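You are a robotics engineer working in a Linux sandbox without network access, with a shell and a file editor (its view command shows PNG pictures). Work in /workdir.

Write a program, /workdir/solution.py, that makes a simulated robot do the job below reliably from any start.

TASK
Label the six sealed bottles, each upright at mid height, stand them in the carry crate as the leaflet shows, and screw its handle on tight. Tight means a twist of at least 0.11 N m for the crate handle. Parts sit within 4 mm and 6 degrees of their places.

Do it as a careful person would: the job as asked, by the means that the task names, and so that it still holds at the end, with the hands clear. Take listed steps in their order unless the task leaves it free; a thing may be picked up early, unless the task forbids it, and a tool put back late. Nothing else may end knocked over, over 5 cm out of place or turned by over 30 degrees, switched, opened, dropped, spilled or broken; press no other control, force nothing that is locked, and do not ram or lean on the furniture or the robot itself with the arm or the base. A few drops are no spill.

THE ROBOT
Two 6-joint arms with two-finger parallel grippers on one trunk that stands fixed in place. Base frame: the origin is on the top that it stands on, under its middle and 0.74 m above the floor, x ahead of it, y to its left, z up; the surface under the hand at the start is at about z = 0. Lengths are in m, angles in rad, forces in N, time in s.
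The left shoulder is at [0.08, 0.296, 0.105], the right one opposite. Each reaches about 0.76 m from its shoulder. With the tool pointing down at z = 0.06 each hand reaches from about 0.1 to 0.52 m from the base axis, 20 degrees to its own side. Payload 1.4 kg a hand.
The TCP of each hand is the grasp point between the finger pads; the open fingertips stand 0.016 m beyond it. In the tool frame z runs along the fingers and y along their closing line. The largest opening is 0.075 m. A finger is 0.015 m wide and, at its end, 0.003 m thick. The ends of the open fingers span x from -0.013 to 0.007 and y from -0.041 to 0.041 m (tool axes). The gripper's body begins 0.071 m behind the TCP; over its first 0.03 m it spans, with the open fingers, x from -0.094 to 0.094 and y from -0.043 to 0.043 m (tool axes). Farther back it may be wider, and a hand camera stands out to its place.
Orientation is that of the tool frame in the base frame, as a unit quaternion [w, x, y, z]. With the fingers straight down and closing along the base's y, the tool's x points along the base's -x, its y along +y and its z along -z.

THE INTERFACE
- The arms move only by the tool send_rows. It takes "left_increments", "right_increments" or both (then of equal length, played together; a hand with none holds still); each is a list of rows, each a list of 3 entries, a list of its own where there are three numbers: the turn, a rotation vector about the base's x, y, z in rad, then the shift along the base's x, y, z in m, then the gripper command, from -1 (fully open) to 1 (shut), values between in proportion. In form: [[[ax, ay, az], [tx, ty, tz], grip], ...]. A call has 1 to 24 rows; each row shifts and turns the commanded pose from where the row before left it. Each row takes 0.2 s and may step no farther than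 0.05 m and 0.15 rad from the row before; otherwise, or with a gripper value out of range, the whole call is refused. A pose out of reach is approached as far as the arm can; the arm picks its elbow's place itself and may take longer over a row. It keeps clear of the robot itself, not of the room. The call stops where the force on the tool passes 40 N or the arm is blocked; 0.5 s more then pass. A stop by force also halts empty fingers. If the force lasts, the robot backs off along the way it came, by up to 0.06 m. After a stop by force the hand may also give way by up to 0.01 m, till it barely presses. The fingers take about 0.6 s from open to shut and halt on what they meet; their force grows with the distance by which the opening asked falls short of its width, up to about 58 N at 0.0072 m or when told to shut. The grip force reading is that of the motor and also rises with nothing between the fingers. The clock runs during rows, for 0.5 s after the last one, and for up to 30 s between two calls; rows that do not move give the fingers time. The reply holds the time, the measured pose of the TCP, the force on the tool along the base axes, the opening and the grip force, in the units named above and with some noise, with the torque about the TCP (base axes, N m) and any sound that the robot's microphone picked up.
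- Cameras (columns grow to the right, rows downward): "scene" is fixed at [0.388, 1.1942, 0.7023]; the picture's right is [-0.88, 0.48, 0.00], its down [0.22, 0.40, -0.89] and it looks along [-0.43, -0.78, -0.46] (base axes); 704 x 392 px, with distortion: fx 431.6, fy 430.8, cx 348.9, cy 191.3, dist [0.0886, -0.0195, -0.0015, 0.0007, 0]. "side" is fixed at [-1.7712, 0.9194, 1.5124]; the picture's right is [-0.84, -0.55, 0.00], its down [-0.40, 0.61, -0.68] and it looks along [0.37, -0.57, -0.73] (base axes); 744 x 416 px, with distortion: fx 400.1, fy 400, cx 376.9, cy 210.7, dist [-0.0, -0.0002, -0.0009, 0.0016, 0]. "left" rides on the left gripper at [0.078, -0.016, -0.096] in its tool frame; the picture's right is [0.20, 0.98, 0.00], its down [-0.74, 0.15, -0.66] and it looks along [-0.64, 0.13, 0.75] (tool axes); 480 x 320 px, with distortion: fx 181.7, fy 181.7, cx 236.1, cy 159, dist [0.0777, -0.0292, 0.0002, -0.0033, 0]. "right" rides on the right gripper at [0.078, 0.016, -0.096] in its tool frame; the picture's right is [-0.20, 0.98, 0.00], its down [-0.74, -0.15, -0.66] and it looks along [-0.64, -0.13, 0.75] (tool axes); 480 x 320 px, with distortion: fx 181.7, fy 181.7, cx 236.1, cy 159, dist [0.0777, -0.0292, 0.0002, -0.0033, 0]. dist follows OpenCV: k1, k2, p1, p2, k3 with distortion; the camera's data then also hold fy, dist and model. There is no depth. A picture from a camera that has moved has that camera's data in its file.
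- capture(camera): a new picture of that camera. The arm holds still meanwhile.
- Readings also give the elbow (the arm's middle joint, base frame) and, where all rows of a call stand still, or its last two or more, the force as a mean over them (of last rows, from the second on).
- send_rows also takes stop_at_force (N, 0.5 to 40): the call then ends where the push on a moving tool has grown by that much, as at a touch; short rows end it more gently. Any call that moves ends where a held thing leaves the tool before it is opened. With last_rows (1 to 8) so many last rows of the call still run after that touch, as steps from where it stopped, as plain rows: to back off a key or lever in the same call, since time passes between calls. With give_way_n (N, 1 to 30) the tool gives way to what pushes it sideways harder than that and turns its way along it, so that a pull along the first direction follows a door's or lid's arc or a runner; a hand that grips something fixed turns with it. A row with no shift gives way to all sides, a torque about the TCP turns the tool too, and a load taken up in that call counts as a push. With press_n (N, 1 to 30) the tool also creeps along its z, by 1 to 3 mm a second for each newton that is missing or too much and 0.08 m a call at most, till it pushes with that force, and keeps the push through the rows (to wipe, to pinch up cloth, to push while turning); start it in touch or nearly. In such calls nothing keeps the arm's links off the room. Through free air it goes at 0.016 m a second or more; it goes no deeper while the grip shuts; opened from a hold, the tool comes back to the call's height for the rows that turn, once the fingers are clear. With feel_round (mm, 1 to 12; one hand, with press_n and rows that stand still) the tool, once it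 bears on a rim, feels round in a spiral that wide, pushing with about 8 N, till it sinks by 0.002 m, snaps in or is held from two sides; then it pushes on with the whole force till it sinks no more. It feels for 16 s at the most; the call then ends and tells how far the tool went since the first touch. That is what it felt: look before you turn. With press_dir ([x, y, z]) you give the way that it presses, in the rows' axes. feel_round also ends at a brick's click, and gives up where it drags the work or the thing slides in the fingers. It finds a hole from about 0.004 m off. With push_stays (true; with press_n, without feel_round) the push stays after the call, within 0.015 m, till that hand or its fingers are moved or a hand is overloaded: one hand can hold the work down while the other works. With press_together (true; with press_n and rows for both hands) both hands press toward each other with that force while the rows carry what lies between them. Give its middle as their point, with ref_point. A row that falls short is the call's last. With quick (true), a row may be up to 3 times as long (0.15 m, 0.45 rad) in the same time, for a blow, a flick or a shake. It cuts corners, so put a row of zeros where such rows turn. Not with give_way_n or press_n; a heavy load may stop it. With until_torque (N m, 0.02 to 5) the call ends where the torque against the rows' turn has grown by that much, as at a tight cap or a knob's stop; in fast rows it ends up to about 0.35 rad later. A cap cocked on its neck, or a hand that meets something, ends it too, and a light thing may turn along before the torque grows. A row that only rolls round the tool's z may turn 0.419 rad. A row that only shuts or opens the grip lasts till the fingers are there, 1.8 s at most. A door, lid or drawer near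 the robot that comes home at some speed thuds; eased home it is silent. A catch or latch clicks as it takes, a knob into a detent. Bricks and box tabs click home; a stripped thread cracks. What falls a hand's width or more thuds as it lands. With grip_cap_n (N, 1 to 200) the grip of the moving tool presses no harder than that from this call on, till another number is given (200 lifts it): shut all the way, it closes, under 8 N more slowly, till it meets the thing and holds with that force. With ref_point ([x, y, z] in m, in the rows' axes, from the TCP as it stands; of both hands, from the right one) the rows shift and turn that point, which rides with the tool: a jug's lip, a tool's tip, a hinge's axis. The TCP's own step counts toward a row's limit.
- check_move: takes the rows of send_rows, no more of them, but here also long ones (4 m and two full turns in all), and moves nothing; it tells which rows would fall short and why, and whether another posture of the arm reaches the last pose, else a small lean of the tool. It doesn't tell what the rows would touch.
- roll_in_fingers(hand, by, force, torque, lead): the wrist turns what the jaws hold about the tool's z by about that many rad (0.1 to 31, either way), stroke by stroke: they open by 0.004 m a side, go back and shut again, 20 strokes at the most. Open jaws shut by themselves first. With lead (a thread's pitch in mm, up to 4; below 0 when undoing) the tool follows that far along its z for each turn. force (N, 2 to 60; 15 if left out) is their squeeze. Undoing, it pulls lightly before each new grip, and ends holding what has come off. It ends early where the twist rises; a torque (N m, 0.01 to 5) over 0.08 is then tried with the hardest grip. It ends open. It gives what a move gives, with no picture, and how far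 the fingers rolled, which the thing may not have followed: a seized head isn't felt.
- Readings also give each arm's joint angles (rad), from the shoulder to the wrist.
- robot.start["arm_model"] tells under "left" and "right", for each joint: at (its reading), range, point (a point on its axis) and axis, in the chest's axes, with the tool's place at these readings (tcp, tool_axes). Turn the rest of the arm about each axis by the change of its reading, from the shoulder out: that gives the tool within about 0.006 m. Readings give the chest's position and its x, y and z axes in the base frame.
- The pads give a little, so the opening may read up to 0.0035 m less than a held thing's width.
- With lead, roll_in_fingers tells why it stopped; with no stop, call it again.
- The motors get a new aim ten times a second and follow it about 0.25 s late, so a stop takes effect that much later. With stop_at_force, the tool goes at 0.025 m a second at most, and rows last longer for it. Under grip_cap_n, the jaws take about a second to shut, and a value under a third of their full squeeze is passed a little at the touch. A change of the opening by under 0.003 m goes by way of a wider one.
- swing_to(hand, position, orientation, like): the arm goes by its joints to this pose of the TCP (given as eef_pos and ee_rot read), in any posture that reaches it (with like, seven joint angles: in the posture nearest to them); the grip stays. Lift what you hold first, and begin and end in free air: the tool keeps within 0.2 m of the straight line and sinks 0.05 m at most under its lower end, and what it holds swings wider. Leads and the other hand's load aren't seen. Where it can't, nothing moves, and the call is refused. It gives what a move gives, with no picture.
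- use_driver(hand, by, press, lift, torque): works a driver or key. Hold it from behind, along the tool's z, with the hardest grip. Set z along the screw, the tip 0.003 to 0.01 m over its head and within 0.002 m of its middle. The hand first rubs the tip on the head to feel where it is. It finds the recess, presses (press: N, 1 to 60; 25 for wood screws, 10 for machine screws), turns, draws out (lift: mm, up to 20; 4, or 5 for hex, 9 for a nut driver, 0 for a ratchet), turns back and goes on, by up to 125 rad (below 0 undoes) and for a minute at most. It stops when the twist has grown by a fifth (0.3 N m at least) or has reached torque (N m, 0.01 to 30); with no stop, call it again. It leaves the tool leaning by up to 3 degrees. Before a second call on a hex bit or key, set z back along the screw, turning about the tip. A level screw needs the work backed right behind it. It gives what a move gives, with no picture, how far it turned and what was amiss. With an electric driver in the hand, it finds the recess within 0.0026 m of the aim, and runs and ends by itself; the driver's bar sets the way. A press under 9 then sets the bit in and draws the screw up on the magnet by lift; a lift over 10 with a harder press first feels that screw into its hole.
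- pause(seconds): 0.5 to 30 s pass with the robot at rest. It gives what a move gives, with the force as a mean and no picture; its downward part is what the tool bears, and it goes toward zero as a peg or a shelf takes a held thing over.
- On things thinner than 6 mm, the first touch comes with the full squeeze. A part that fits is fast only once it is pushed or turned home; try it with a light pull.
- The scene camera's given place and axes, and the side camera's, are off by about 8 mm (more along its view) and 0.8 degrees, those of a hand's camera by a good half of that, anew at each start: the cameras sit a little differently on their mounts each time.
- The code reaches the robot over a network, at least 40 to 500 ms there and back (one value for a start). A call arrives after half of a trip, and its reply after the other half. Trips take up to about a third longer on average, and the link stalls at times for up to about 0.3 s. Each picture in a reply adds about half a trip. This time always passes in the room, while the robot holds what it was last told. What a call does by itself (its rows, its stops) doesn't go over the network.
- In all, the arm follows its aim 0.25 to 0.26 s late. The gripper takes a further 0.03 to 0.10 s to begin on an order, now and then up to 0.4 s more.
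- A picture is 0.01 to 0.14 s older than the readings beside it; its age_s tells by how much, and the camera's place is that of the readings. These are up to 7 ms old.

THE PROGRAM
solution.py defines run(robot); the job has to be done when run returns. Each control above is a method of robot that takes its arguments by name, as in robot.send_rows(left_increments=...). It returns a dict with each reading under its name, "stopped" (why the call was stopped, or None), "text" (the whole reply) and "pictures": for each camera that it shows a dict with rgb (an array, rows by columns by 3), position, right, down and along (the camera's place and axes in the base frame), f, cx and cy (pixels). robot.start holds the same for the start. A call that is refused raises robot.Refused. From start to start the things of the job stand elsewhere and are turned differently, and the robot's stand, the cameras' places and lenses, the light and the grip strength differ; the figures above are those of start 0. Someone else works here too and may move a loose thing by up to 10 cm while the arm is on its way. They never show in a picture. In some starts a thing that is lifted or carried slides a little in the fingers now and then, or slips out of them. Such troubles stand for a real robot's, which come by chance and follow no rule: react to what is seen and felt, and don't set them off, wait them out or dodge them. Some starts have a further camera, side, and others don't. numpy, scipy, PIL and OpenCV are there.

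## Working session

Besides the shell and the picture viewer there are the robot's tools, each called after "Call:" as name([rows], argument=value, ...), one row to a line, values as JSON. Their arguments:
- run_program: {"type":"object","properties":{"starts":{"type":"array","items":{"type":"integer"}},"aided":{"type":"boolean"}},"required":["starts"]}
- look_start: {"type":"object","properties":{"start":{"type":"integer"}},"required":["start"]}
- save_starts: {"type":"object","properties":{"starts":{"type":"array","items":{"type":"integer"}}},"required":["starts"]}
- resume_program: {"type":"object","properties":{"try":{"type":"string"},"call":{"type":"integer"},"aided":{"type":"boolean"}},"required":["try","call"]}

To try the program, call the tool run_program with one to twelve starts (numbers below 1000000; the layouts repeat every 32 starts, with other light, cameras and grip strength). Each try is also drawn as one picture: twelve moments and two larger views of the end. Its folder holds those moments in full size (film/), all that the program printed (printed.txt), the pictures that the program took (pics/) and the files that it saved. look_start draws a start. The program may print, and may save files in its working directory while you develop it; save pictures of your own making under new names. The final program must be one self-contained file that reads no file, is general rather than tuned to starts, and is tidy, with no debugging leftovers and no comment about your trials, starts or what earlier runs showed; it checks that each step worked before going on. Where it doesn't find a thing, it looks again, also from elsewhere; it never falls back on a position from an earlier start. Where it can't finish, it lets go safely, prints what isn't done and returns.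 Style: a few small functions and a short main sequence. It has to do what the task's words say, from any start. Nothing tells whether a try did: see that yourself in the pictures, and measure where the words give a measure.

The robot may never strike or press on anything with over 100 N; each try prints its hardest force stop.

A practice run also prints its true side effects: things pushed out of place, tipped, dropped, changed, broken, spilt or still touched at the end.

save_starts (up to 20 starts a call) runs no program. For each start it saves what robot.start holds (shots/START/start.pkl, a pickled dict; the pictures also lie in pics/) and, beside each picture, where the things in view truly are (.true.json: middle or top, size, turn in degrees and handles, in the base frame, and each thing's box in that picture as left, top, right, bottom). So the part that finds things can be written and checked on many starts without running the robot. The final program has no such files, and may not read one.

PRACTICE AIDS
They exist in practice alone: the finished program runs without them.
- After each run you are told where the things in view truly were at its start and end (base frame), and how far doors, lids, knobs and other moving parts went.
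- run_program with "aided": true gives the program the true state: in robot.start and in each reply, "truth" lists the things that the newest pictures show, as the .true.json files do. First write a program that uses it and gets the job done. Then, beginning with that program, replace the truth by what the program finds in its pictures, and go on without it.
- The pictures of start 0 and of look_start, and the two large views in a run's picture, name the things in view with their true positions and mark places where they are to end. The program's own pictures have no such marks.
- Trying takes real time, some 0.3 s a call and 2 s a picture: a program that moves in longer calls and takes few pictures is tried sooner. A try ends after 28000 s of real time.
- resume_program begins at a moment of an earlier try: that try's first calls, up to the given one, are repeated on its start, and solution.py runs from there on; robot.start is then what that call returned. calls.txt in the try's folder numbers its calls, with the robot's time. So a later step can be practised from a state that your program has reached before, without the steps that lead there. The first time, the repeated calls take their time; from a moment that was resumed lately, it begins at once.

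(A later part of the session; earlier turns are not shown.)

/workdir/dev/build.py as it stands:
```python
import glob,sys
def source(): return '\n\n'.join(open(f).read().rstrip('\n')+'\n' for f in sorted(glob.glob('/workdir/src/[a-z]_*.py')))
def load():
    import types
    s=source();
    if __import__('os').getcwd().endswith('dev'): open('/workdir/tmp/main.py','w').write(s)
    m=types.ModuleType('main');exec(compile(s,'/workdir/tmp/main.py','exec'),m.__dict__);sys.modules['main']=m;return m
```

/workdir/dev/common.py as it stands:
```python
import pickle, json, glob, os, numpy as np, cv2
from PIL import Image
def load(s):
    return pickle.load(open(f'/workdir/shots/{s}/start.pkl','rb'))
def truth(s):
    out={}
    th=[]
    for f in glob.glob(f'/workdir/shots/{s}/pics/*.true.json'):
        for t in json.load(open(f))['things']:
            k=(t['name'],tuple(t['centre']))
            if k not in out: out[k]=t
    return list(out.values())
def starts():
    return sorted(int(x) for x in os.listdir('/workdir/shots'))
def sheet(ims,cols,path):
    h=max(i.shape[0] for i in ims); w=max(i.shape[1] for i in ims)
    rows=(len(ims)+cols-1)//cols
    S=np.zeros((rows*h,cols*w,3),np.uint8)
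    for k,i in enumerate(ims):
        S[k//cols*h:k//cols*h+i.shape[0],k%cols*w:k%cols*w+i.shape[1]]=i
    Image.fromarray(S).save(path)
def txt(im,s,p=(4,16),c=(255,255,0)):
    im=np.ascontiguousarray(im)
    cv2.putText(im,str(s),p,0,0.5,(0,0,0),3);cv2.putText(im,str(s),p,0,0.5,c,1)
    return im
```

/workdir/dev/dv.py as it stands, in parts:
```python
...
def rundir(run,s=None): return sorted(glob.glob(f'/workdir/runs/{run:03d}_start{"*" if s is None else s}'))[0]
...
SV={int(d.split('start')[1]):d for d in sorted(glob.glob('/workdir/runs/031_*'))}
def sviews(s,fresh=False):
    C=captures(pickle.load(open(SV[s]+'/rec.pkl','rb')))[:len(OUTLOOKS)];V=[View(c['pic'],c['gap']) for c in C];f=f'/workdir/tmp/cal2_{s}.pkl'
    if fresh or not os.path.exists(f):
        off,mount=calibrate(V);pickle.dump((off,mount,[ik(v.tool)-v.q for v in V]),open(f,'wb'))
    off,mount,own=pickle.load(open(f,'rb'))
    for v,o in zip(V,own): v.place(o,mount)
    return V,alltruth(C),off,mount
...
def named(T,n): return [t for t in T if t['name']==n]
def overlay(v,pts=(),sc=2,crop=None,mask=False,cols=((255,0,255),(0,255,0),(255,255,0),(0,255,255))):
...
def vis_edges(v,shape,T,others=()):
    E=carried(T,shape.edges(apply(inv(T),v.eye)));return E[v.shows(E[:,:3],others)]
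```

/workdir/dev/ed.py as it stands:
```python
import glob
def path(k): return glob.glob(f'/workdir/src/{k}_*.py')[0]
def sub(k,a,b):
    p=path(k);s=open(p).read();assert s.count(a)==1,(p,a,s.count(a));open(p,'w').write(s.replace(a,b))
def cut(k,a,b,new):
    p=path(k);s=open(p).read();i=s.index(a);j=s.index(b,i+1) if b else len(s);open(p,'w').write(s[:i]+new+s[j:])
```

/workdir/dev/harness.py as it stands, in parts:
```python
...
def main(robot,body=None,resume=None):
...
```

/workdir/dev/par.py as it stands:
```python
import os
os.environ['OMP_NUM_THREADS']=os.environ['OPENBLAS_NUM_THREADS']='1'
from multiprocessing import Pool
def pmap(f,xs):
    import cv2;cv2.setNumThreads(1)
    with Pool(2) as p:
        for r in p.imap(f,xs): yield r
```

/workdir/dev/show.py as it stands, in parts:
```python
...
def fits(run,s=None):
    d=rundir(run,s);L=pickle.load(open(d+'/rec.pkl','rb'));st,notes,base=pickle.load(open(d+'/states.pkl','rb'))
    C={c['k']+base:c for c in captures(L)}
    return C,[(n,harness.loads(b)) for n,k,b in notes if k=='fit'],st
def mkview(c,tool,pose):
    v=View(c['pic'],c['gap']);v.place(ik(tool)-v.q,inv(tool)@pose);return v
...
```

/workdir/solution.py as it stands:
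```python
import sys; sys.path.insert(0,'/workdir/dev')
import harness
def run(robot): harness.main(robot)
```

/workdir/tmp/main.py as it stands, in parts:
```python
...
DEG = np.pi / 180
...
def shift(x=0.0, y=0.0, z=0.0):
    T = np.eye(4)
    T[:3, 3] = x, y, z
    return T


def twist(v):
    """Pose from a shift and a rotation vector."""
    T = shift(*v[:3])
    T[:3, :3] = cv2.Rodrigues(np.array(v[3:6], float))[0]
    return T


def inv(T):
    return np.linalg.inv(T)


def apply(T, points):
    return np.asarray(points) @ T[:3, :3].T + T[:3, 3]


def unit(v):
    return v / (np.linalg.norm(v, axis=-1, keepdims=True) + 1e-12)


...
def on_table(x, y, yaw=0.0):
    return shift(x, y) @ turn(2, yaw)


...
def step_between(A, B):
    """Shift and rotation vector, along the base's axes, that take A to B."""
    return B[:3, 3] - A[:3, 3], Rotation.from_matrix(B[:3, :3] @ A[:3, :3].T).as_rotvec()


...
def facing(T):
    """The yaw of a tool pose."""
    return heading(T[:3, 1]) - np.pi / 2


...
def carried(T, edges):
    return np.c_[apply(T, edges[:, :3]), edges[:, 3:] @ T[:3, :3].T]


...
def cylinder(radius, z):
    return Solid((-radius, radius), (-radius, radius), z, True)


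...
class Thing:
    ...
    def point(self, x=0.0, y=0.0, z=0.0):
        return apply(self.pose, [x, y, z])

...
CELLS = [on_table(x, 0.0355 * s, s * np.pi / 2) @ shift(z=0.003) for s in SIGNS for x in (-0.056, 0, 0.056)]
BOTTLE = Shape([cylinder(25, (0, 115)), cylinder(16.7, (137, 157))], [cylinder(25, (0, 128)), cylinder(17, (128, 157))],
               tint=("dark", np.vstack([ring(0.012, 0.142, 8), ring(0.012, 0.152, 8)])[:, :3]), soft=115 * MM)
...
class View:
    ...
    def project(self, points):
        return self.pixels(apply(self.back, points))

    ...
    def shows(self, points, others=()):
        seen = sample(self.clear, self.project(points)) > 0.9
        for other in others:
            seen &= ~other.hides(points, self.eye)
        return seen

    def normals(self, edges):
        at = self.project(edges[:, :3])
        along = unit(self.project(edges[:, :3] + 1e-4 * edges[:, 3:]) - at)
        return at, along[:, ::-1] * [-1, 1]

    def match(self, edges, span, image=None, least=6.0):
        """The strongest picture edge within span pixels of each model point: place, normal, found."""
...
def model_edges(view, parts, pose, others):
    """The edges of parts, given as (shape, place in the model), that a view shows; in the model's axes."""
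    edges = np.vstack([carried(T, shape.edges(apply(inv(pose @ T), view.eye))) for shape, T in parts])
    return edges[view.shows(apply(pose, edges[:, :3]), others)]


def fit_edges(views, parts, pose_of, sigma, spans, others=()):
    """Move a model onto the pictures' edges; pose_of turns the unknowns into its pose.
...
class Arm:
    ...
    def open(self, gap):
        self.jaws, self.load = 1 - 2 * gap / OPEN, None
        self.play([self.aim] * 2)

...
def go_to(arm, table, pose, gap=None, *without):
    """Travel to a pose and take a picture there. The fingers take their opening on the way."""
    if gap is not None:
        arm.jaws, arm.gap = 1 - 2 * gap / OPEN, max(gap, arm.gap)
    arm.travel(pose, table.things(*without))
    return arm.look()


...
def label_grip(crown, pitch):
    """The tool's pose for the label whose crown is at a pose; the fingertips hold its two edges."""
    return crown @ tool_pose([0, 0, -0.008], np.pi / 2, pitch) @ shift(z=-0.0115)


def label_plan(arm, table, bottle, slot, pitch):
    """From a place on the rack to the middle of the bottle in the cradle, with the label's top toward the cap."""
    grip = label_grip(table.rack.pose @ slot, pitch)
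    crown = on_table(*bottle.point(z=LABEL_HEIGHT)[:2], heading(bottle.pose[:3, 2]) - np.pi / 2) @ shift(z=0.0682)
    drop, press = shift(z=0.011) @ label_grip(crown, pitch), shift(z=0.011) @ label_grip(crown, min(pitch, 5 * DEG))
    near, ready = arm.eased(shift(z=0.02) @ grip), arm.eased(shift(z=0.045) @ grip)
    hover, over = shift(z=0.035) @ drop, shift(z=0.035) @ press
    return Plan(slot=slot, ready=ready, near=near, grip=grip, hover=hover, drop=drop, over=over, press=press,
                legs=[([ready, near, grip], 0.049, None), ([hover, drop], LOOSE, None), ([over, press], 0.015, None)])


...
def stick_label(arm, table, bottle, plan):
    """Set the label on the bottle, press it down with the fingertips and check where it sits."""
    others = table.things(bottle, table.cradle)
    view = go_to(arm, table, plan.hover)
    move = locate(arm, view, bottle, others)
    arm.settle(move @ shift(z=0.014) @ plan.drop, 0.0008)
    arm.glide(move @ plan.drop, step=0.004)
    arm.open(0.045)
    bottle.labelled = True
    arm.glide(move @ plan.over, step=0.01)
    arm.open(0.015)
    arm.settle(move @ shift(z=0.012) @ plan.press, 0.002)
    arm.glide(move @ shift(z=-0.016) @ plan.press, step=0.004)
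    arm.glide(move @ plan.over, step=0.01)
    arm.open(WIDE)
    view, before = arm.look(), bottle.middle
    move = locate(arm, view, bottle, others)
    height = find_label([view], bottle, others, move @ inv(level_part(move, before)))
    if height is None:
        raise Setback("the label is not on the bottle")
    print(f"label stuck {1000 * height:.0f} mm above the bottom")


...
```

View /workdir/tmp/a.png

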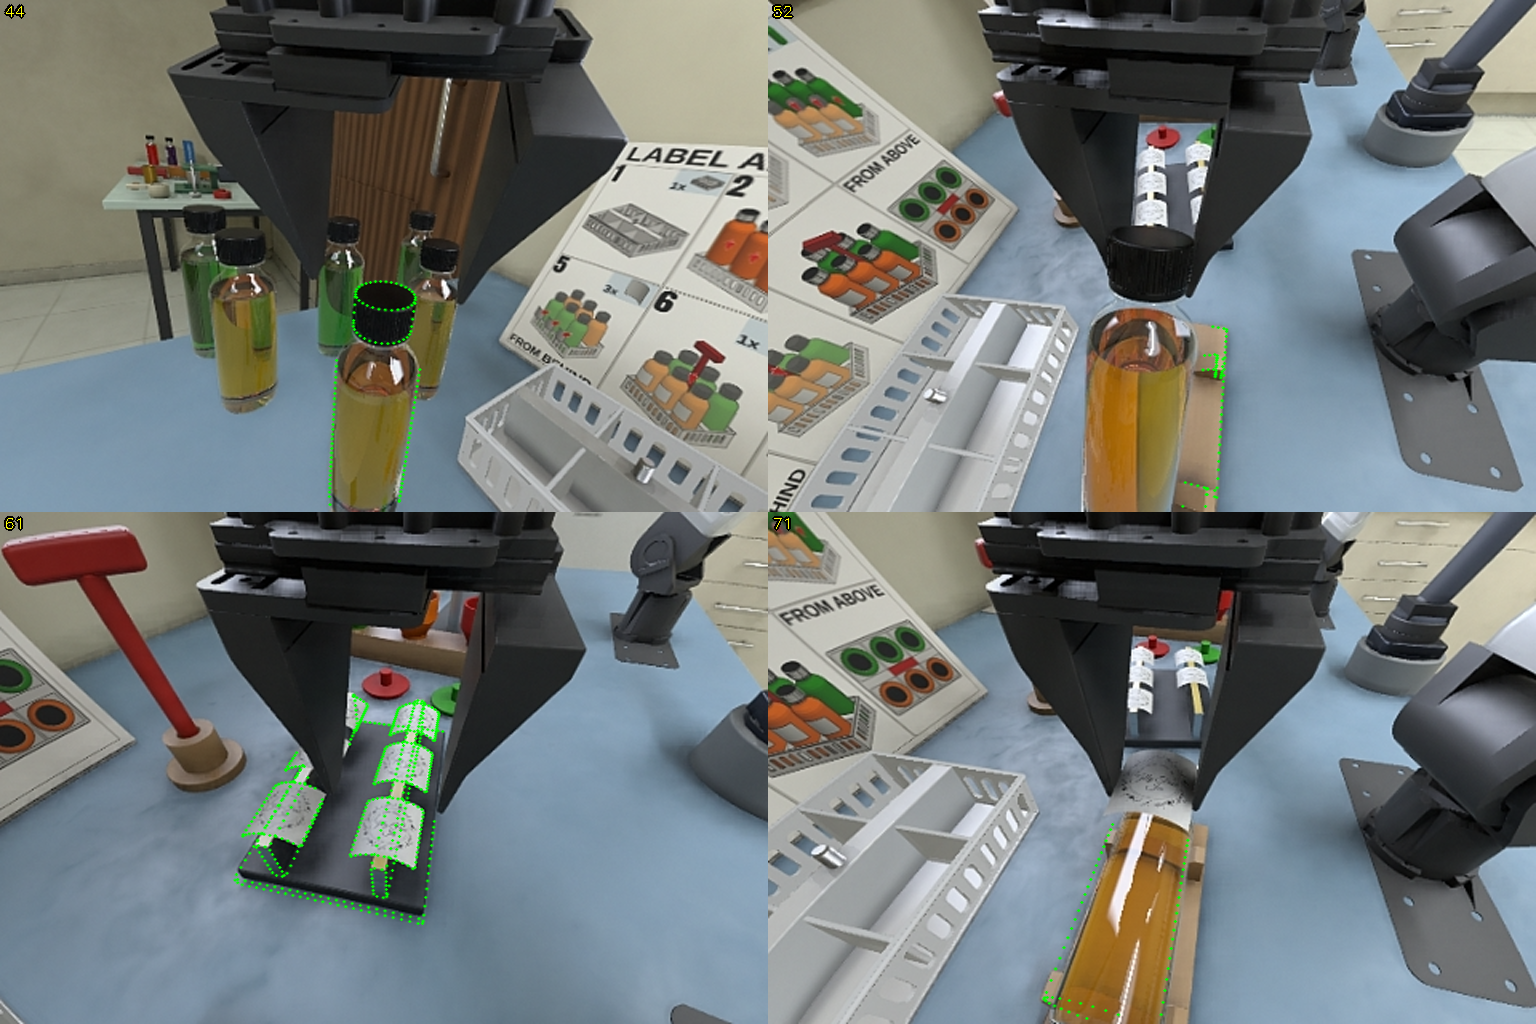

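```bash
cd /workdir/dev; cat > t17.py <<'EOF'
from par import *
from dv import *
def one(s):
    V,T,off,mount=sviews(s);rows=[]
    B=[Thing(BOTTLE,on_table(*t['centre'][:2])) for t in named(T,'sealed bottle') if t['centre'][2]>.05]
    for v in V:
        for b in B:
            O=[o for o in B if o is not b]
            E=model_edges(v,[(BOTTLE,np.eye(4))],b.pose,O)
            rng=np.linalg.norm(v.eye-b.point(z=.147))
            if len(E)<70 or rng>.36: continue
            eye=apply(inv(b.pose),v.eye);u=unit(eye[:2]);w=np.array([-u[1],u[0]])
            # align in the picture plane only
            pose,h=fit_edges([v],[(BOTTLE,np.eye(4))],lambda x:shift(*(x[0]*w),x[1])@b.pose,[.01,.005],(5,3,2),O)
            if h<.35: continue
            W=carried(pose,E);at0,n0=v.normals(W);at,nn,ok=v.match(W,2.5)
            d=((at-at0)*n0).sum(1)
            fl=abs(E[:,5])>.9
            out=np.where(fl[:,None],np.c_[E[:,:2],0*E[:,0]],[0,0,1.]);out=unit(out)*.001
            g=((v.project(W[:,:3]+out)-at0)*n0).sum(1)   # px per mm
            def m(sel): 
                sel=sel&ok
                return (np.median(d[sel]/g[sel]),np.median(abs(g[sel]))) if sel.sum()>=3 else (np.nan,np.nan)
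            side=E[:,:2]@w;near=E[:,:2]@u
            cap=E[:,2]>.13
            r=[rng,np.arctan2(eye[2]-.15,np.hypot(*eye[:2]))/DEG]
            for sel in (fl&cap,fl&~cap):
                a,b_=m(sel&(side>0)),m(sel&(side<0));r+=[(a[0]+b_[0])/2,a[1]]
            for sel in (~fl&(E[:,2]>.155)&(near<-.008),~fl&(E[:,2]>.155)&(near>.008),~fl&cap&(E[:,2]<.14)&(near>.008),~fl&(E[:,2]<.01)&(near>.012)): r.append(m(sel)[0])
            r.append(1000*pose[2,3]);rows.append(r)
    return s,np.array(rows)
A=[]
for s,R in pmap(one,sorted(SV)):
    if len(R): print(s,len(R),np.nanmedian(R,0));A.append(R)
A=np.vstack(A);print('rng elev capdr g bodydr g topfar topnear capbot bottom dz')
for lo,hi in((0,.2),(.2,.25),(.25,.3),(.3,.36)): 
    S=A[(A[:,0]>lo)&(A[:,0]<=hi)];print(len(S),np.nanmedian(S,0))
EOF
python t17.py 2>&1 | grep -v Warn
```

```text
  if len(R): print(s,len(R),np.nanmedian(R,0));A.append(R)
0 13 [ 0.25 44.31 -0.06  0.78 -1.04  0.63 -0.73 -0.04  0.37  2.32 -4.66]
34 6 [ 0.33 30.22 -0.49  0.78 -0.75  0.74 -0.25 -0.13  1.13  5.63 -0.72]
36 5 [ 0.3  35.12 -0.76  0.56 -1.48  0.54 -0.46 -0.02  1.43  3.73  2.5 ]
37 6 [ 0.3  34.17  0.15  0.65 -0.84  0.55 -0.78 -0.8   0.05  3.68 -6.41]
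40 1 [ 0.22 53.34 -0.33  0.82 -1.2   0.69 -0.31  0.62  4.33   nan -1.81]
42 17 [ 0.29 35.99  0.04  0.9  -1.33  0.7  -0.25 -0.3   0.61  3.74 -3.11]
51 11 [ 0.27 36.83 -0.28  1.   -0.67  0.65 -0.82  0.1   0.46  3.45 -1.01]
55 13 [ 0.25 45.34  0.13  0.78 -1.12  0.66 -0.62 -0.53  0.2   0.8  -3.22]
62 14 [ 0.26 41.41 -0.05  0.74 -1.11  0.64 -0.26 -0.08  0.48  3.67 -1.63]
72 4 [ 0.29 33.92  0.06  0.82 -1.54  0.71 -0.08 -0.13  0.7   9.23 -2.32]
rng elev capdr g bodydr g topfar topnear capbot bottom dz
6 [ 0.2  64.52  0.51  1.08 -0.47  0.93 -0.2   0.76 -0.79 -4.15 -5.11]
23 [ 0.23 48.81  0.1   0.9  -1.05  0.71 -0.33  0.07  0.31  1.35 -1.79]
30 [ 0.27 37.82 -0.07  0.75 -1.15  0.64 -0.58 -0.3   0.7   3.8  -2.78]
31 [ 0.33 31.11 -0.25  0.59 -1.32  0.53 -0.31 -0.28  0.82  3.14 -1.24]
```

```bash
cd /workdir/dev; cat > /tmp/e1.py <<'EOF'
from ed import *
sub('b','[cylinder(25, (0, 115)), cylinder(16.7, (137, 157))]','[cylinder(24.2, (2, 115)), cylinder(16.9, (137.4, 156.8))]')
sub('c','''    edges = np.vstack([carried(T, shape.edges(apply(inv(pose @ T), view.eye))) for shape, T in parts])
    return edges[view.shows(apply(pose, edges[:, :3]), others)]
''','''    placed, shown = [Thing(shape, pose @ T) for shape, T in parts], []
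    for thing, (shape, T) in zip(placed, parts):
        edges = carried(T, shape.edges(apply(inv(thing.pose), view.eye)))
        shown.append(edges[view.shows(apply(pose, edges[:, :3]), [*others, *(t for t in placed if t is not thing)])])
    return np.vstack(shown)
''')
sub('h','''    return Plan(slot=slot, ready=ready, near=near, grip=grip, hover=hover, drop=drop, over=over, press=press,
                legs=[([ready, near, grip], 0.049, None), ([hover, drop], LOOSE, None), ([over, press], 0.015, None)])''',
'''    look = shift(*0.075 * bottle.pose[:3, 2]) @ hover
    return Plan(slot=slot, ready=ready, near=near, grip=grip, look=look, drop=drop, over=over, press=press,
                legs=[([ready, near, grip], 0.049, None), ([look, hover, drop], LOOSE, None), ([over, press], 0.015, None)])''')
sub('h','view = go_to(arm, table, plan.hover)\n','view = go_to(arm, table, plan.look)\n')
EOF
PYTHONPATH=. python /tmp/e1.py; python - <<'EOF'
import pickle
print(list(pickle.load(open('/workdir/runs/032_start34/states.pkl','rb'))[0]))
EOF
cat > rs.sh <<'EOF'
#!/bin/bash
# rs.sh [try call [body]]
if [ -z "$1" ]; then A=""; else A=",harness.${3:-steps},('$1',$2)"; fi
printf "import sys; sys.path.insert(0,'/workdir/dev')\nimport harness\ndef run(robot): harness.main(robot$A)\n" > /workdir/solution.py
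cd /workdir/dev; python -c "import harness"
EOF
chmod +x rs.sh; ./rs.sh 032_start34 42
```

```text
[42, 59]
```

Call:
resume_program(try="032_start34", call=42, aided=true)

```text
start 34: the program ran to its end; ended at 595 s after 245 calls; force stops 0; side effects: label rack is still touched; six label is still touched; picture: runs/033_start34/film.png
truly, at the start (base frame, m): carry crate middle [0.424, 0.429, 0.031], turned -88.0 degrees; sealed bottle middle [0.231, 0.654, 0.079], turned -73.0 degrees; sticky label middle [0.25, 0.194, 0.042], turned -167.0 degrees; sealed bottle middle [0.28, 0.528, 0.079], turned 116.0 degrees; sticky label middle [0.261, 0.14, 0.042], turned -167.0 degrees; sealed bottle middle [0.38, 0.591, 0.079], turned 113.0 degrees; sticky label middle [0.273, 0.086, 0.042], turned -167.0 degrees; sealed bottle middle [0.214, 0.74, 0.079], turned -69.0 degrees; sticky label middle [0.314, 0.208, 0.042], turned -167.0 degrees; sealed bottle middle [0.33, 0.683, 0.079], turned 175.0 degrees; sticky label middle [0.326, 0.154, 0.042], turned -167.0 degrees; sealed bottle middle [0.454, 0.705, 0.079], turned -146.0 degrees; crate handle middle [0.436, 0.175, 0.088], turned -123.0 degrees; drip tray middle [0.428, -0.315, 0.011], turned -90.0 degrees; stand base middle [0.318, -0.315, 0.111], turned -90.0 degrees; funnel rail middle [0.509, -0.315, 0.018], turned -90.0 degrees
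truly, at the end (base frame, m): carry crate middle [0.424, 0.429, 0.031], turned -88.0 degrees; sealed bottle middle [0.055, 0.509, 0.079], turned -43.0 degrees; sticky label middle [0.139, 0.475, 0.074], turned -22.0 degrees; sealed bottle middle [0.148, 0.495, 0.079], turned 147.0 degrees; sealed bottle middle [0.124, 0.052, 0.079], turned -6.0 degrees; sealed bottle middle [0.087, 0.602, 0.079], turned 34.0 degrees; sticky label middle [0.119, 0.073, 0.072], turned -165.0 degrees; sealed bottle middle [0.26, 0.382, 0.043], turned 3.0 degrees; sticky label middle [0.33, 0.15, 0.031], turned -174.0 degrees; sealed bottle middle [0.454, 0.705, 0.079], turned -146.0 degrees; sticky label middle [0.338, 0.101, 0.042], turned -167.0 degrees; crate handle middle [0.436, 0.175, 0.088], turned -123.0 degrees; label rack middle [0.294, 0.147, 0.023], turned -77.0 degrees; handle stand middle [0.436, 0.175, 0.02], turned -123.0 degrees; funnel lid middle [0.348, -0.013, 0.013], turned -90.0 degrees; funnel lid middle [0.26, -0.013, 0.013], turned -90.0 degrees
Setback('the grip missed') call 285 steps:82>labelling_step:1500>take_label:1421>take:971
```

```bash
cd /workdir; grep -v tint runs/033_start34/log.txt | cut -c1-150
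```

```text
[42 t41] pick_up
   44 fit bottle views 1 move [ 0.9  5.4 -1.2] rot [0.1 0.2 0. ] hits 0.48 err [4.3 5.3] z 79.0 tilt 0 yaw 0.0/116.0
   46 settle [0.4 0.5 0.6] [-0.1  0.1 -0. ] pitch 30
   48 gap 31.2
[49 t59] lay_in_cradle r 0.32 az 46
   52 fit cradle views 1 move [-1.6  0.4  0.3] rot [-0.   0.   0.1] hits 0.54 err [-0.5  2.7] z 18.0 tilt 0 yaw -90.1/-90.0
   54 settle [-0.2  0.4 -0.6] [-0.  -0.   0.3] pitch 7
[59 t82] take_label
   61 fit label views 1 move [-0.7 -1.1 -0.5] rot [-0.   0.2 -0.3] hits 0.67 
   63 settle [ 0.2 -0.4 -0.2] [ 0.1 -0.1 -0. ] pitch 5
   66 gap 36.4
[67 t99] stick_label r 0.21 az 22
   69 fit bottle views 1 move [ 2.1  9.3 -1.1] rot [ 0.  -0.  -0.7] hits 0.57 err [0.6 0.5] z 43.0 tilt 90 yaw 89.2/0.0
   71 settle [0.3 0.1 0.3] [-0.1 -0.1  0. ] pitch 5
   76 settle [ 0.3  0.1 -0.5] [ 0.2 -0.  -0.2] pitch 5
   80 fit bottle views 1 move [-1.8 -0.9 -2.1] rot [ 0.1 -0.   1.5] hits 0.49 err [-1.3 -0.4] z 43.0 tilt 90 yaw 90.7/0.0
   80 label 75.1 true height 74.5 spin err 0.6 radial 21.0
   80 PRINT label stuck 75 mm above the bottom
[80 t122] raise_up
   82 fit bottle views 1 move [ 1.1 -1.  -1.7] rot [ 0.   0.  -0.1] hits 0.57 err [-0.2 -1.5] z 43.0 tilt 90 yaw 0.5/0.0
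   84 settle [0.8 0.7 0.1] [-0.1 -0.2  0.1] pitch 10
   86 gap 32.3
[88 t142] stand_down r 0.21 az 24
   92 settle [-1.  -0.5  0.3] [-0.   0.1  0.1] pitch 16
   96 fit bottle views 1 move [-1.5 -3.1 -1.7] rot [0.2 0.3 0. ] hits 0.57 err [0.6 2.6] z 79.0 tilt 0 yaw -117.7/147.0
   96 label 71.1 true height 73.5 spin err -2.8 radial 21.9
[96 t159] pick_up
   98 fit bottle views 1 move [-3.5 -3.1  0.6] rot [ 0.1  0.2 -0. ] hits 0.49 err [1.3 5. ] z 79.0 tilt 0 yaw -0.0/-73.0
   100 settle [ 0.5  0.5 -0. ] [-0.1  0.2 -0.2] pitch 30
   102 gap 31.8
[103 t176] lay_in_cradle r 0.40 az 64
   106 fit cradle views 1 move [1.6 2.3 0.1] rot [-0.   0.   0.7] hits 0.52 err [0.1 3. ] z 18.0 tilt 0 yaw -89.4/-89.0
   108 settle [-0.2 -0.8 -0. ] [-0.1  0.2 -0.1] pitch 7
[113 t200] take_label
   116 fit label views 1 move [-0.1 -0.1 -0.1] rot [-0.   0.3  0. ] hits 0.73 
   118 settle [ 0.4 -0.4 -0.3] [ 0.1 -0.1  0.3] pitch 5
   121 gap 36.7
[122 t221] stick_label r 0.21 az 22
   124 fit bottle views 1 move [ 0.6  5.7 -0.6] rot [-0.  -0.  -0.3] hits 0.46 err [-0.1  0.2] z 43.0 tilt 90 yaw -89.5/-179.0
   125 settle [ 0.4  0.5 -0.3] [-0.4  0.1 -0.2] pitch 5
   130 settle [ 0.6 -0.1  0.3] [0.2 0.  0. ] pitch 5
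   134 fit bottle views 1 move [-1.3 -0.5 -2. ] rot [0.1 0.  0.7] hits 0.55 err [-1.4 -0.3] z 43.0 tilt 90 yaw 91.0/-179.0
   134 label 73.8 true height 73.5 spin err 0.8 radial 21.0
   134 PRINT label stuck 74 mm above the bottom
[134 t246] raise_up
   136 fit bottle views 1 move [ 0.5  0.3 -1.4] rot [0. 0. 0.] hits 0.49 err [-0.9 -0. ] z 43.0 tilt 90 yaw 1.0/-179.0
   137 settle [-0.3 -0.5  0.8] [-0.1 -0.1 -0.1] pitch 10
   139 gap 32.2
[141 t264] stand_down r 0.21 az 24
   145 settle [-0.6  0.4 -1.2] [-0.   0.   0.2] pitch 16
   149 fit bottle views 1 move [ 1.3 -7.9 -0.9] rot [ 0.1  0.3 -0. ] hits 0.64 err [-1.  3.] z 79.0 tilt 0 yaw -91.9/-43.0
   149 label 70.6 true height 72.5 spin err -2.2 radial 21.0
[149 t281] pick_up
   151 fit bottle views 1 move [ 5.   3.3 -1. ] rot [ 0.1  0.  -0. ] hits 0.60 err [4.1 4.3] z 79.0 tilt 0 yaw 0.0/113.0
   154 settle [ 0.7 -0.3 -0.2] [-0.2  0.1 -0.1] pitch 30
   156 gap 31.3
[157 t301] lay_in_cradle r 0.44 az 42
   160 fit cradle views 1 move [0.2 0.8 0.3] rot [-0.  -0.   0.2] hits 0.61 err [-0.8  2.7] z 18.0 tilt 0 yaw -89.2/-89.0
   162 settle [-0.5  0.6  0.3] [0.1 0.  0.2] pitch 7
[167 t324] take_label
   170 fit label views 1 move [-0.1  0.2 -0.3] rot [-0.   0.4 -0.2] hits 0.64 
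   172 settle [-0.1 -0.2 -0.4] [-0.   0.1 -0.4] pitch 5
   175 gap 36.5
[176 t345] stick_label r 0.21 az 23
   178 fit bottle views 1 move [ 1.5  6.6 -1. ] rot [ 0.   0.  -0.7] hits 0.52 err [-0.   0.9] z 43.0 tilt 90 yaw 90.0/1.0
   179 settle [ 0.2  0.6 -0.1] [-0.1 -0.1  0.1] pitch 5
   184 settle [ 0.4 -0.2 -0.2] [ 0.   0.2 -0.1] pitch 5
   188 fit bottle views 1 move [-1.  -0.4 -2.1] rot [0.  0.  0.8] hits 0.44 err [-1.   0.5] z 43.0 tilt 90 yaw 90.9/1.0
   188 label 73.8 true height 71.5 spin err 2.3 radial 21.0
   188 PRINT label stuck 74 mm above the bottom
[188 t366] raise_up
   190 fit bottle views 1 move [ 0.1 -0.5 -1.7] rot [0.  0.  0.7] hits 0.52 err [-1.  -0.1] z 43.0 tilt 90 yaw 1.4/1.0
   191 settle [-0.1 -0.5 -0.2] [-0.1  0.   0.4] pitch 10
   193 gap 32.1
[195 t383] stand_down r 0.21 az 24
   199 settle [ 1.1 -0.6  0.7] [-0.1  0.1  0.1] pitch 16
   203 fit bottle views 1 move [ 0.4  1.7 -0.2] rot [-0.1  0.3  0. ] hits 0.65 err [ 1.1 -2.1] z 79.0 tilt 0 yaw 101.8/-6.0
   203 label 70.2 true height 71.5 spin err -0.7 radial 21.6
[203 t401] pick_up
   206 fit bottle views 1 move [-6.5  0.5  1.6] rot [ 0.1  0.3 -0. ] hits 0.61 err [-0.9  7.9] z 79.0 tilt 0 yaw -0.0/-69.0
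   209 settle [ 0.2 -0.2  1.3] [-0.  -0.  -0.2] pitch 30
   211 gap 31.4
[212 t423] lay_in_cradle r 0.47 az 71
   215 fit cradle views 1 move [0.7 0.8 0.3] rot [-0.  -0.   0.7] hits 0.55 err [-1.1  3.6] z 18.0 tilt 0 yaw -88.4/-89.0
   217 settle [-0.4  0.  -0.1] [0.1 0.  0.3] pitch 7
[222 t447] take_label
   225 fit label views 1 move [ 0.3 -0.3  0. ] rot [-0.1  0.3  0.2] hits 0.72 
   227 settle [-0.   0.2  0.2] [-0.1 -0.   0.1] pitch 5
   230 gap 36.2
[231 t468] stick_label r 0.21 az 23
   234 fit bottle views 1 move [-0.1  7.6 -1.4] rot [-0.  -0.   0.7] hits 0.58 err [-1.7  0.7] z 43.0 tilt 90 yaw -87.7/-178.0
   236 settle [-0.3  0.  -0.1] [ 0.1  0.  -0. ] pitch 5
   241 settle [-1.  -0.2 -1. ] [-0.3  0.1  0.3] pitch 5
   245 fit bottle views 1 move [ 0.2 -0.2 -1.8] rot [ 0.   0.  -0.5] hits 0.47 err [-1.5 -0.5] z 43.0 tilt 90 yaw 91.7/-178.0
   245 label 74.9 true height 73.5 spin err 0.8 radial 21.0
   245 PRINT label stuck 75 mm above the bottom
[245 t497] raise_up
   247 fit bottle views 1 move [-1.  -1.4 -1.4] rot [0.  0.  1.3] hits 0.57 err [-2.5 -1.9] z 43.0 tilt 90 yaw -176.1/-178.0
   248 settle [ 0.3 -0.5 -0.2] [ 0.2  0.  -0.3] pitch 10
   250 gap 32.4
[252 t514] stand_down r 0.21 az 24
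   256 settle [ 0.1  0.3 -1.2] [-0.5  0.2 -0. ] pitch 16
   260 fit bottle views 1 move [-7.4  3.6 -0.1] rot [0.4 0.1 0. ] hits 0.71 err [-4.4  0.1] z 79.0 tilt 0 yaw -14.3/34.0
   260 label 70.7 true height 73.5 spin err -14.4 radial 21.2
[260 t532] pick_up
   262 fit bottle views 1 move [-3.7 -2.4  0.6] rot [ 0.1 -0.  -0. ] hits 0.56 err [2.6 4.7] z 79.0 tilt 0 yaw -0.0/175.0
   264 settle [-0.3 -0.1 -0.8] [-0.1  0.2 -0. ] pitch 30
   266 gap 31.7
[267 t550] lay_in_cradle r 0.47 az 55
   270 fit cradle views 1 move [ 2.5 -0.7  0.2] rot [-0.   0.  -0.6] hits 0.54 err [-0.6  2.9] z 18.0 tilt 0 yaw -89.0/-88.0
   272 settle [-0.1 -0.5 -0.4] [-0.2  0.3  0.1] pitch 7
[277 t573] take_label
   280 fit label views 1 move [-0.1  0.2  0.2] rot [-0.   0.2 -0.2] hits 0.63 
   282 settle [-0.3 -0.4  0.3] [0.1 0.2 0. ] pitch 5
```

View /workdir/runs/033_start34/film.png

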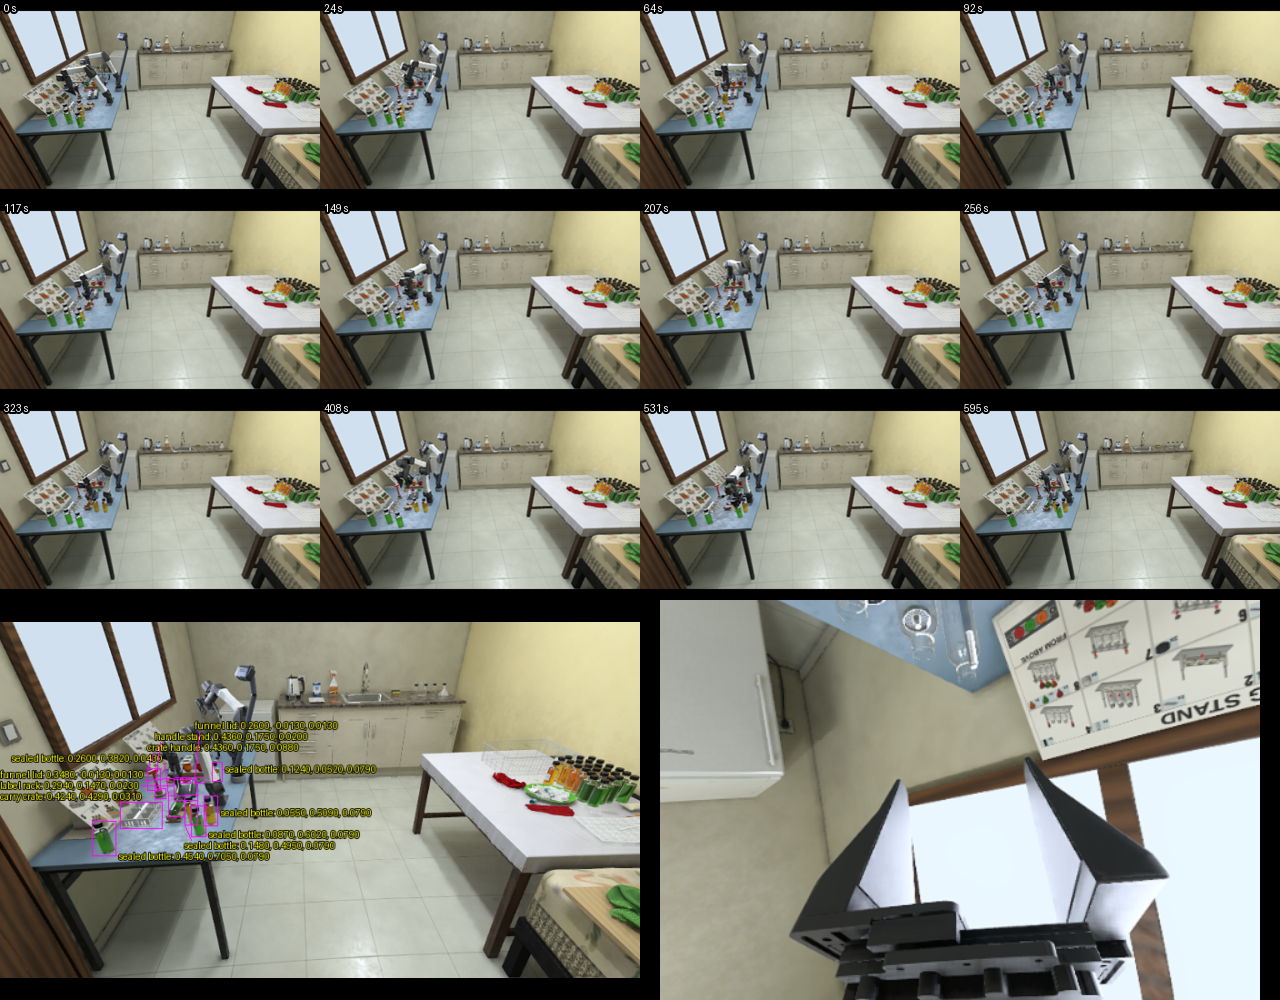

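```bash
cd /workdir/dev; python show.py 33 - 280 286 260 96; cat > rd.py <<'EOF'
from dv import *
import sys
d=rundir(int(sys.argv[1]),None if sys.argv[2]=='-' else sys.argv[2]);L=pickle.load(open(d+'/rec.pkl','rb'));base=pickle.load(open(d+'/states.pkl','rb'))[2]
for k in range(int(sys.argv[3]),int(sys.argv[4])+1):
    n,kw,r=L[k-base]
    if n=='capture': print(k,n);continue
    print(k,n[:4],len(kw.get('left_increments',[])),{a:b for a,b in kw.items() if 'incre' not in a},'t%.1f'%r['clock'],np.round(1000*np.array(r['left_eef_pos']),1),'F',r['left_ft_force'],'M',r['left_moment'],'gap %.1f'%(1000*r['left_finger_gap']),r['left_gripper_force'],r['stopped'] or '',[l for l in r['text'].split('\n') if 'sound' in l or 'hear' in l])
EOF
python rd.py 33 - 280 285; python rd.py 33 - 226 231
```

```text
280 capture
281 send 13 {} t584.0 [329.  157.6  70.6] F [0.0, -1.0, -0.3] M [-0.02, 0.02, 0.01] gap 49.0 0.0  []
282 send 12 {} t587.0 [326.9 152.9  67. ] F [-0.5, 0.2, -0.3] M [0.0, -0.01, -0.01] gap 49.0 0.1  []
283 send 4 {} t588.4 [327.8 152.8  53.7] F [-0.6, -1.2, 0.5] M [0.02, 0.0, 0.02] gap 49.0 0.1  []
284 send 1 {'grip_cap_n': 5} t593.5 [328.1 153.1  51.1] F [-2.8, -1.0, 1.8] M [0.09, -0.3, 0.0] gap 8.2 40.0  []
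285 send 3 {} t594.6 [328.1 153.1  51.1] F [-1.3, 0.1, 1.2] M [0.08, -0.23, 0.01] gap 8.2 39.3  []
226 send 13 {} t458.4 [276.3  88.6  70.6] F [-0.7, -0.1, -1.1] M [0.02, 0.01, -0.02] gap 49.0 0.1  []
227 send 12 {} t461.3 [274.   85.7  67.1] F [0.2, 0.3, 0.1] M [0.0, 0.0, -0.01] gap 49.0 0.0  []
228 send 4 {} t462.7 [274.3  85.3  53.3] F [0.2, 0.0, 1.1] M [0.01, 0.04, 0.02] gap 49.0 0.1  []
229 send 1 {'grip_cap_n': 5} t464.8 [274.6  85.8  51.8] F [0.8, -1.8, 3.1] M [0.01, 0.01, 0.0] gap 36.2 6.6  []
230 send 3 {} t466.0 [274.6  85.8  51.8] F [1.1, -1.2, 2.0] M [0.03, 0.07, -0.02] gap 36.2 6.7  []
231 send 7 {} t468.0 [273.9  85.9  86.7] F [-0.2, 0.6, -1.5] M [-0.04, -0.04, -0.01] gap 36.2 7.0  []
```

View /workdir/tmp/a.png

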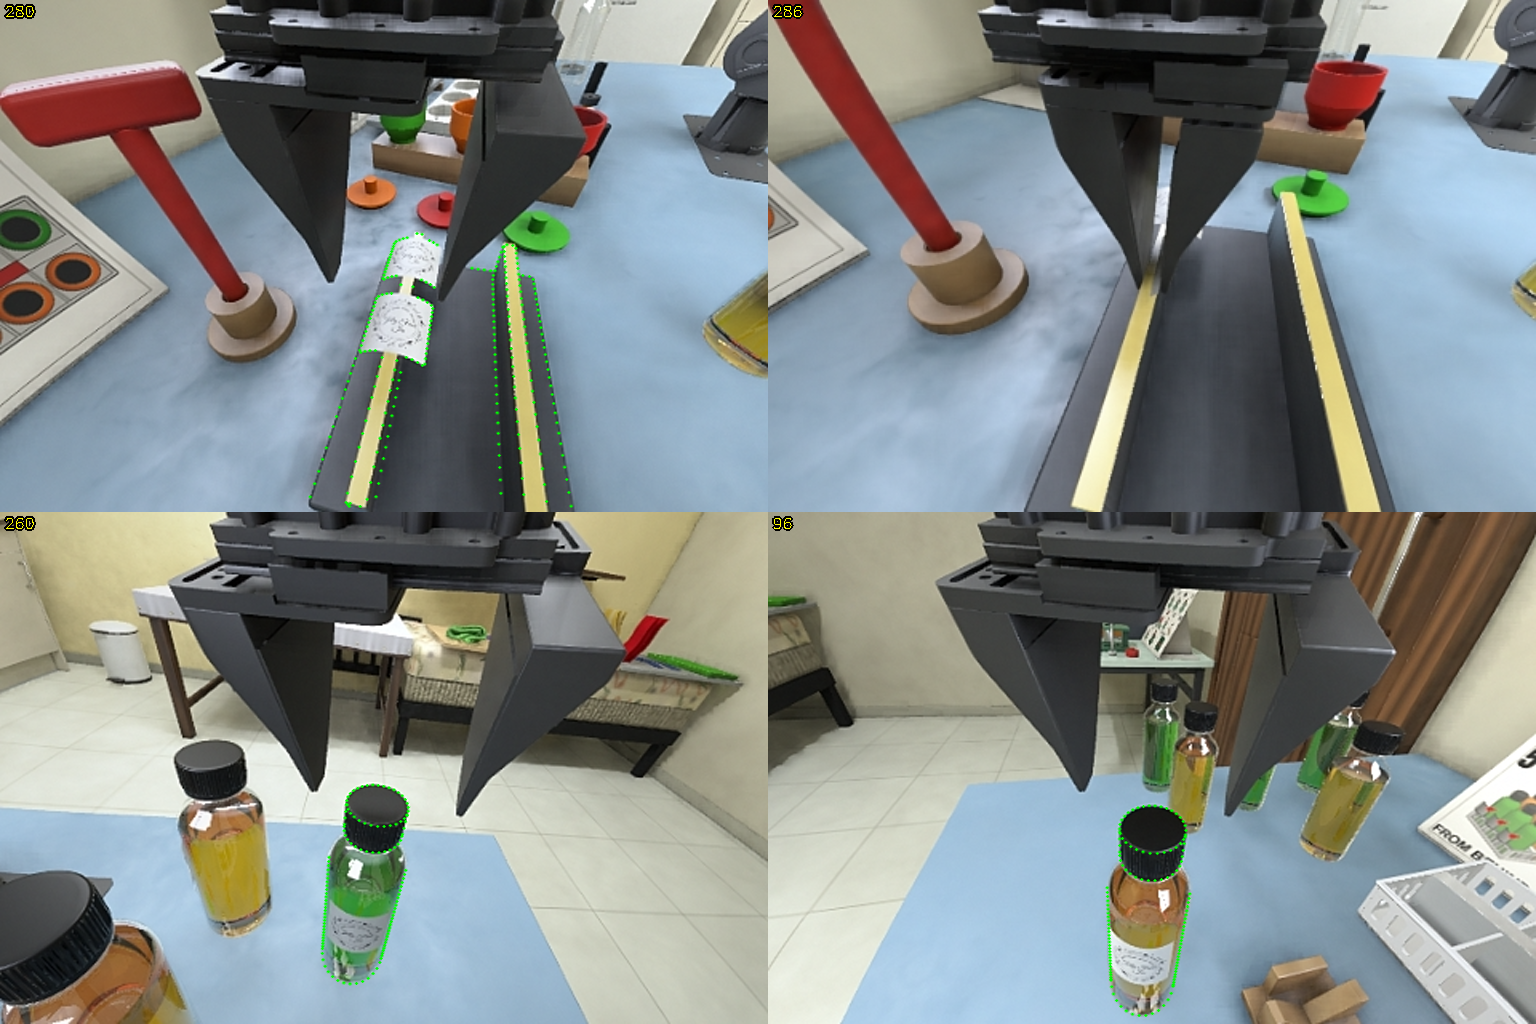

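```bash
cd /workdir/dev; cat > t18.py <<'EOF'
from show import *
C,F,st=fits(33);ims=[]
for n in (69,124,178,234):
    shape,pose,move,parts,others,tool,cam=[x for k,x in F if k==n][0]
    t=min(named(C[n]['truth'],'sticky label'),key=lambda t:np.linalg.norm(t['centre']-tool[:3,3]))
    print(n,1000*apply(inv(tool),t['centre']),t['yaw'],t['tilt'],t['size'],facing(tool)/DEG)
    v=mkview(C[n],tool,cam)
    P=tool@inv(label_grip(np.eye(4),5*DEG))
    P2,h=fit_edges([v],[(LABEL,np.eye(4))],lambda x:P@twist(x),[.002,.003,.003,.1,.1,.05],(6,4,3,2,1.5))
    print('   ',1000*(inv(P)@P2)[:3,3],step_between(np.eye(4),inv(P)@P2)[1]/DEG,h)
    ims.append(overlay(v,[vis_edges(v,LABEL,P),vis_edges(v,LABEL,P2)],5,(170,110,310,260)))
sheet(ims,2,'/workdir/tmp/a.png')
EOF
python t18.py; grep -n "label" ../runs/02[0-2]*/solution.py 2>/dev/null | head; ls ../runs/022*
```

```text
69 [-1.95  1.17 10.73] -179.0 1 [0.037, 0.04, 0.008] -89.58756961722374
    [-0.22 -0.18 -1.85] [-0.69 -1.47  0.23] 0.6216216216216216
124 [ 0.35  0.38 11.48] -178.0 1 [0.037, 0.04, 0.008] -88.88228666782223
    [-0.18 -1.08 -2.59] [-1.15 -1.53  0.18] 0.5128205128205128
178 [-0.34  0.63 11.69] -178.0 1 [0.037, 0.04, 0.008] -88.99853606332877
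    [-0.21 -1.   -3.01] [-1.01 -1.35  0.45] 0.6666666666666666
234 [-0.89 -0.02 10.99] -178.0 1 [0.037, 0.04, 0.008] -88.01438603972046
    [-0.37 -1.23 -2.44] [-1.5  -1.68  0.43] 0.6153846153846154
../runs/020_start0/solution.py:5:    b.cap(h);o=[t for t in b.truth if (t['name']=='sealed bottle' and t['tilt']>20) or 'cradle' in t['name'] or t['name']=='sticky label' and t['centre'][0]>.195 and t['centre'][1]>-.1]
../runs/021_start0/solution.py:5:    b.cap(h);o=[t for t in b.truth if (t['name']=='sealed bottle' and abs(t['centre'][1]-.03)<.07 and t['centre'][0]>.1) or t['name']=='sticky label' and t['centre'][1]>-.07]
../runs/022_start0/solution.py:5:    b.cap(h);o=[t for t in b.truth if (t['name']=='sealed bottle' and abs(t['centre'][1]-.05)<.09 and t['centre'][0]>.1) or t['name']=='sticky label' and t['centre'][1]>-.07 or 'cradle' in t['name']]
calls.txt
film
film.png
log.pkl
moves.pkl
pics
printed.txt
solution.py
```

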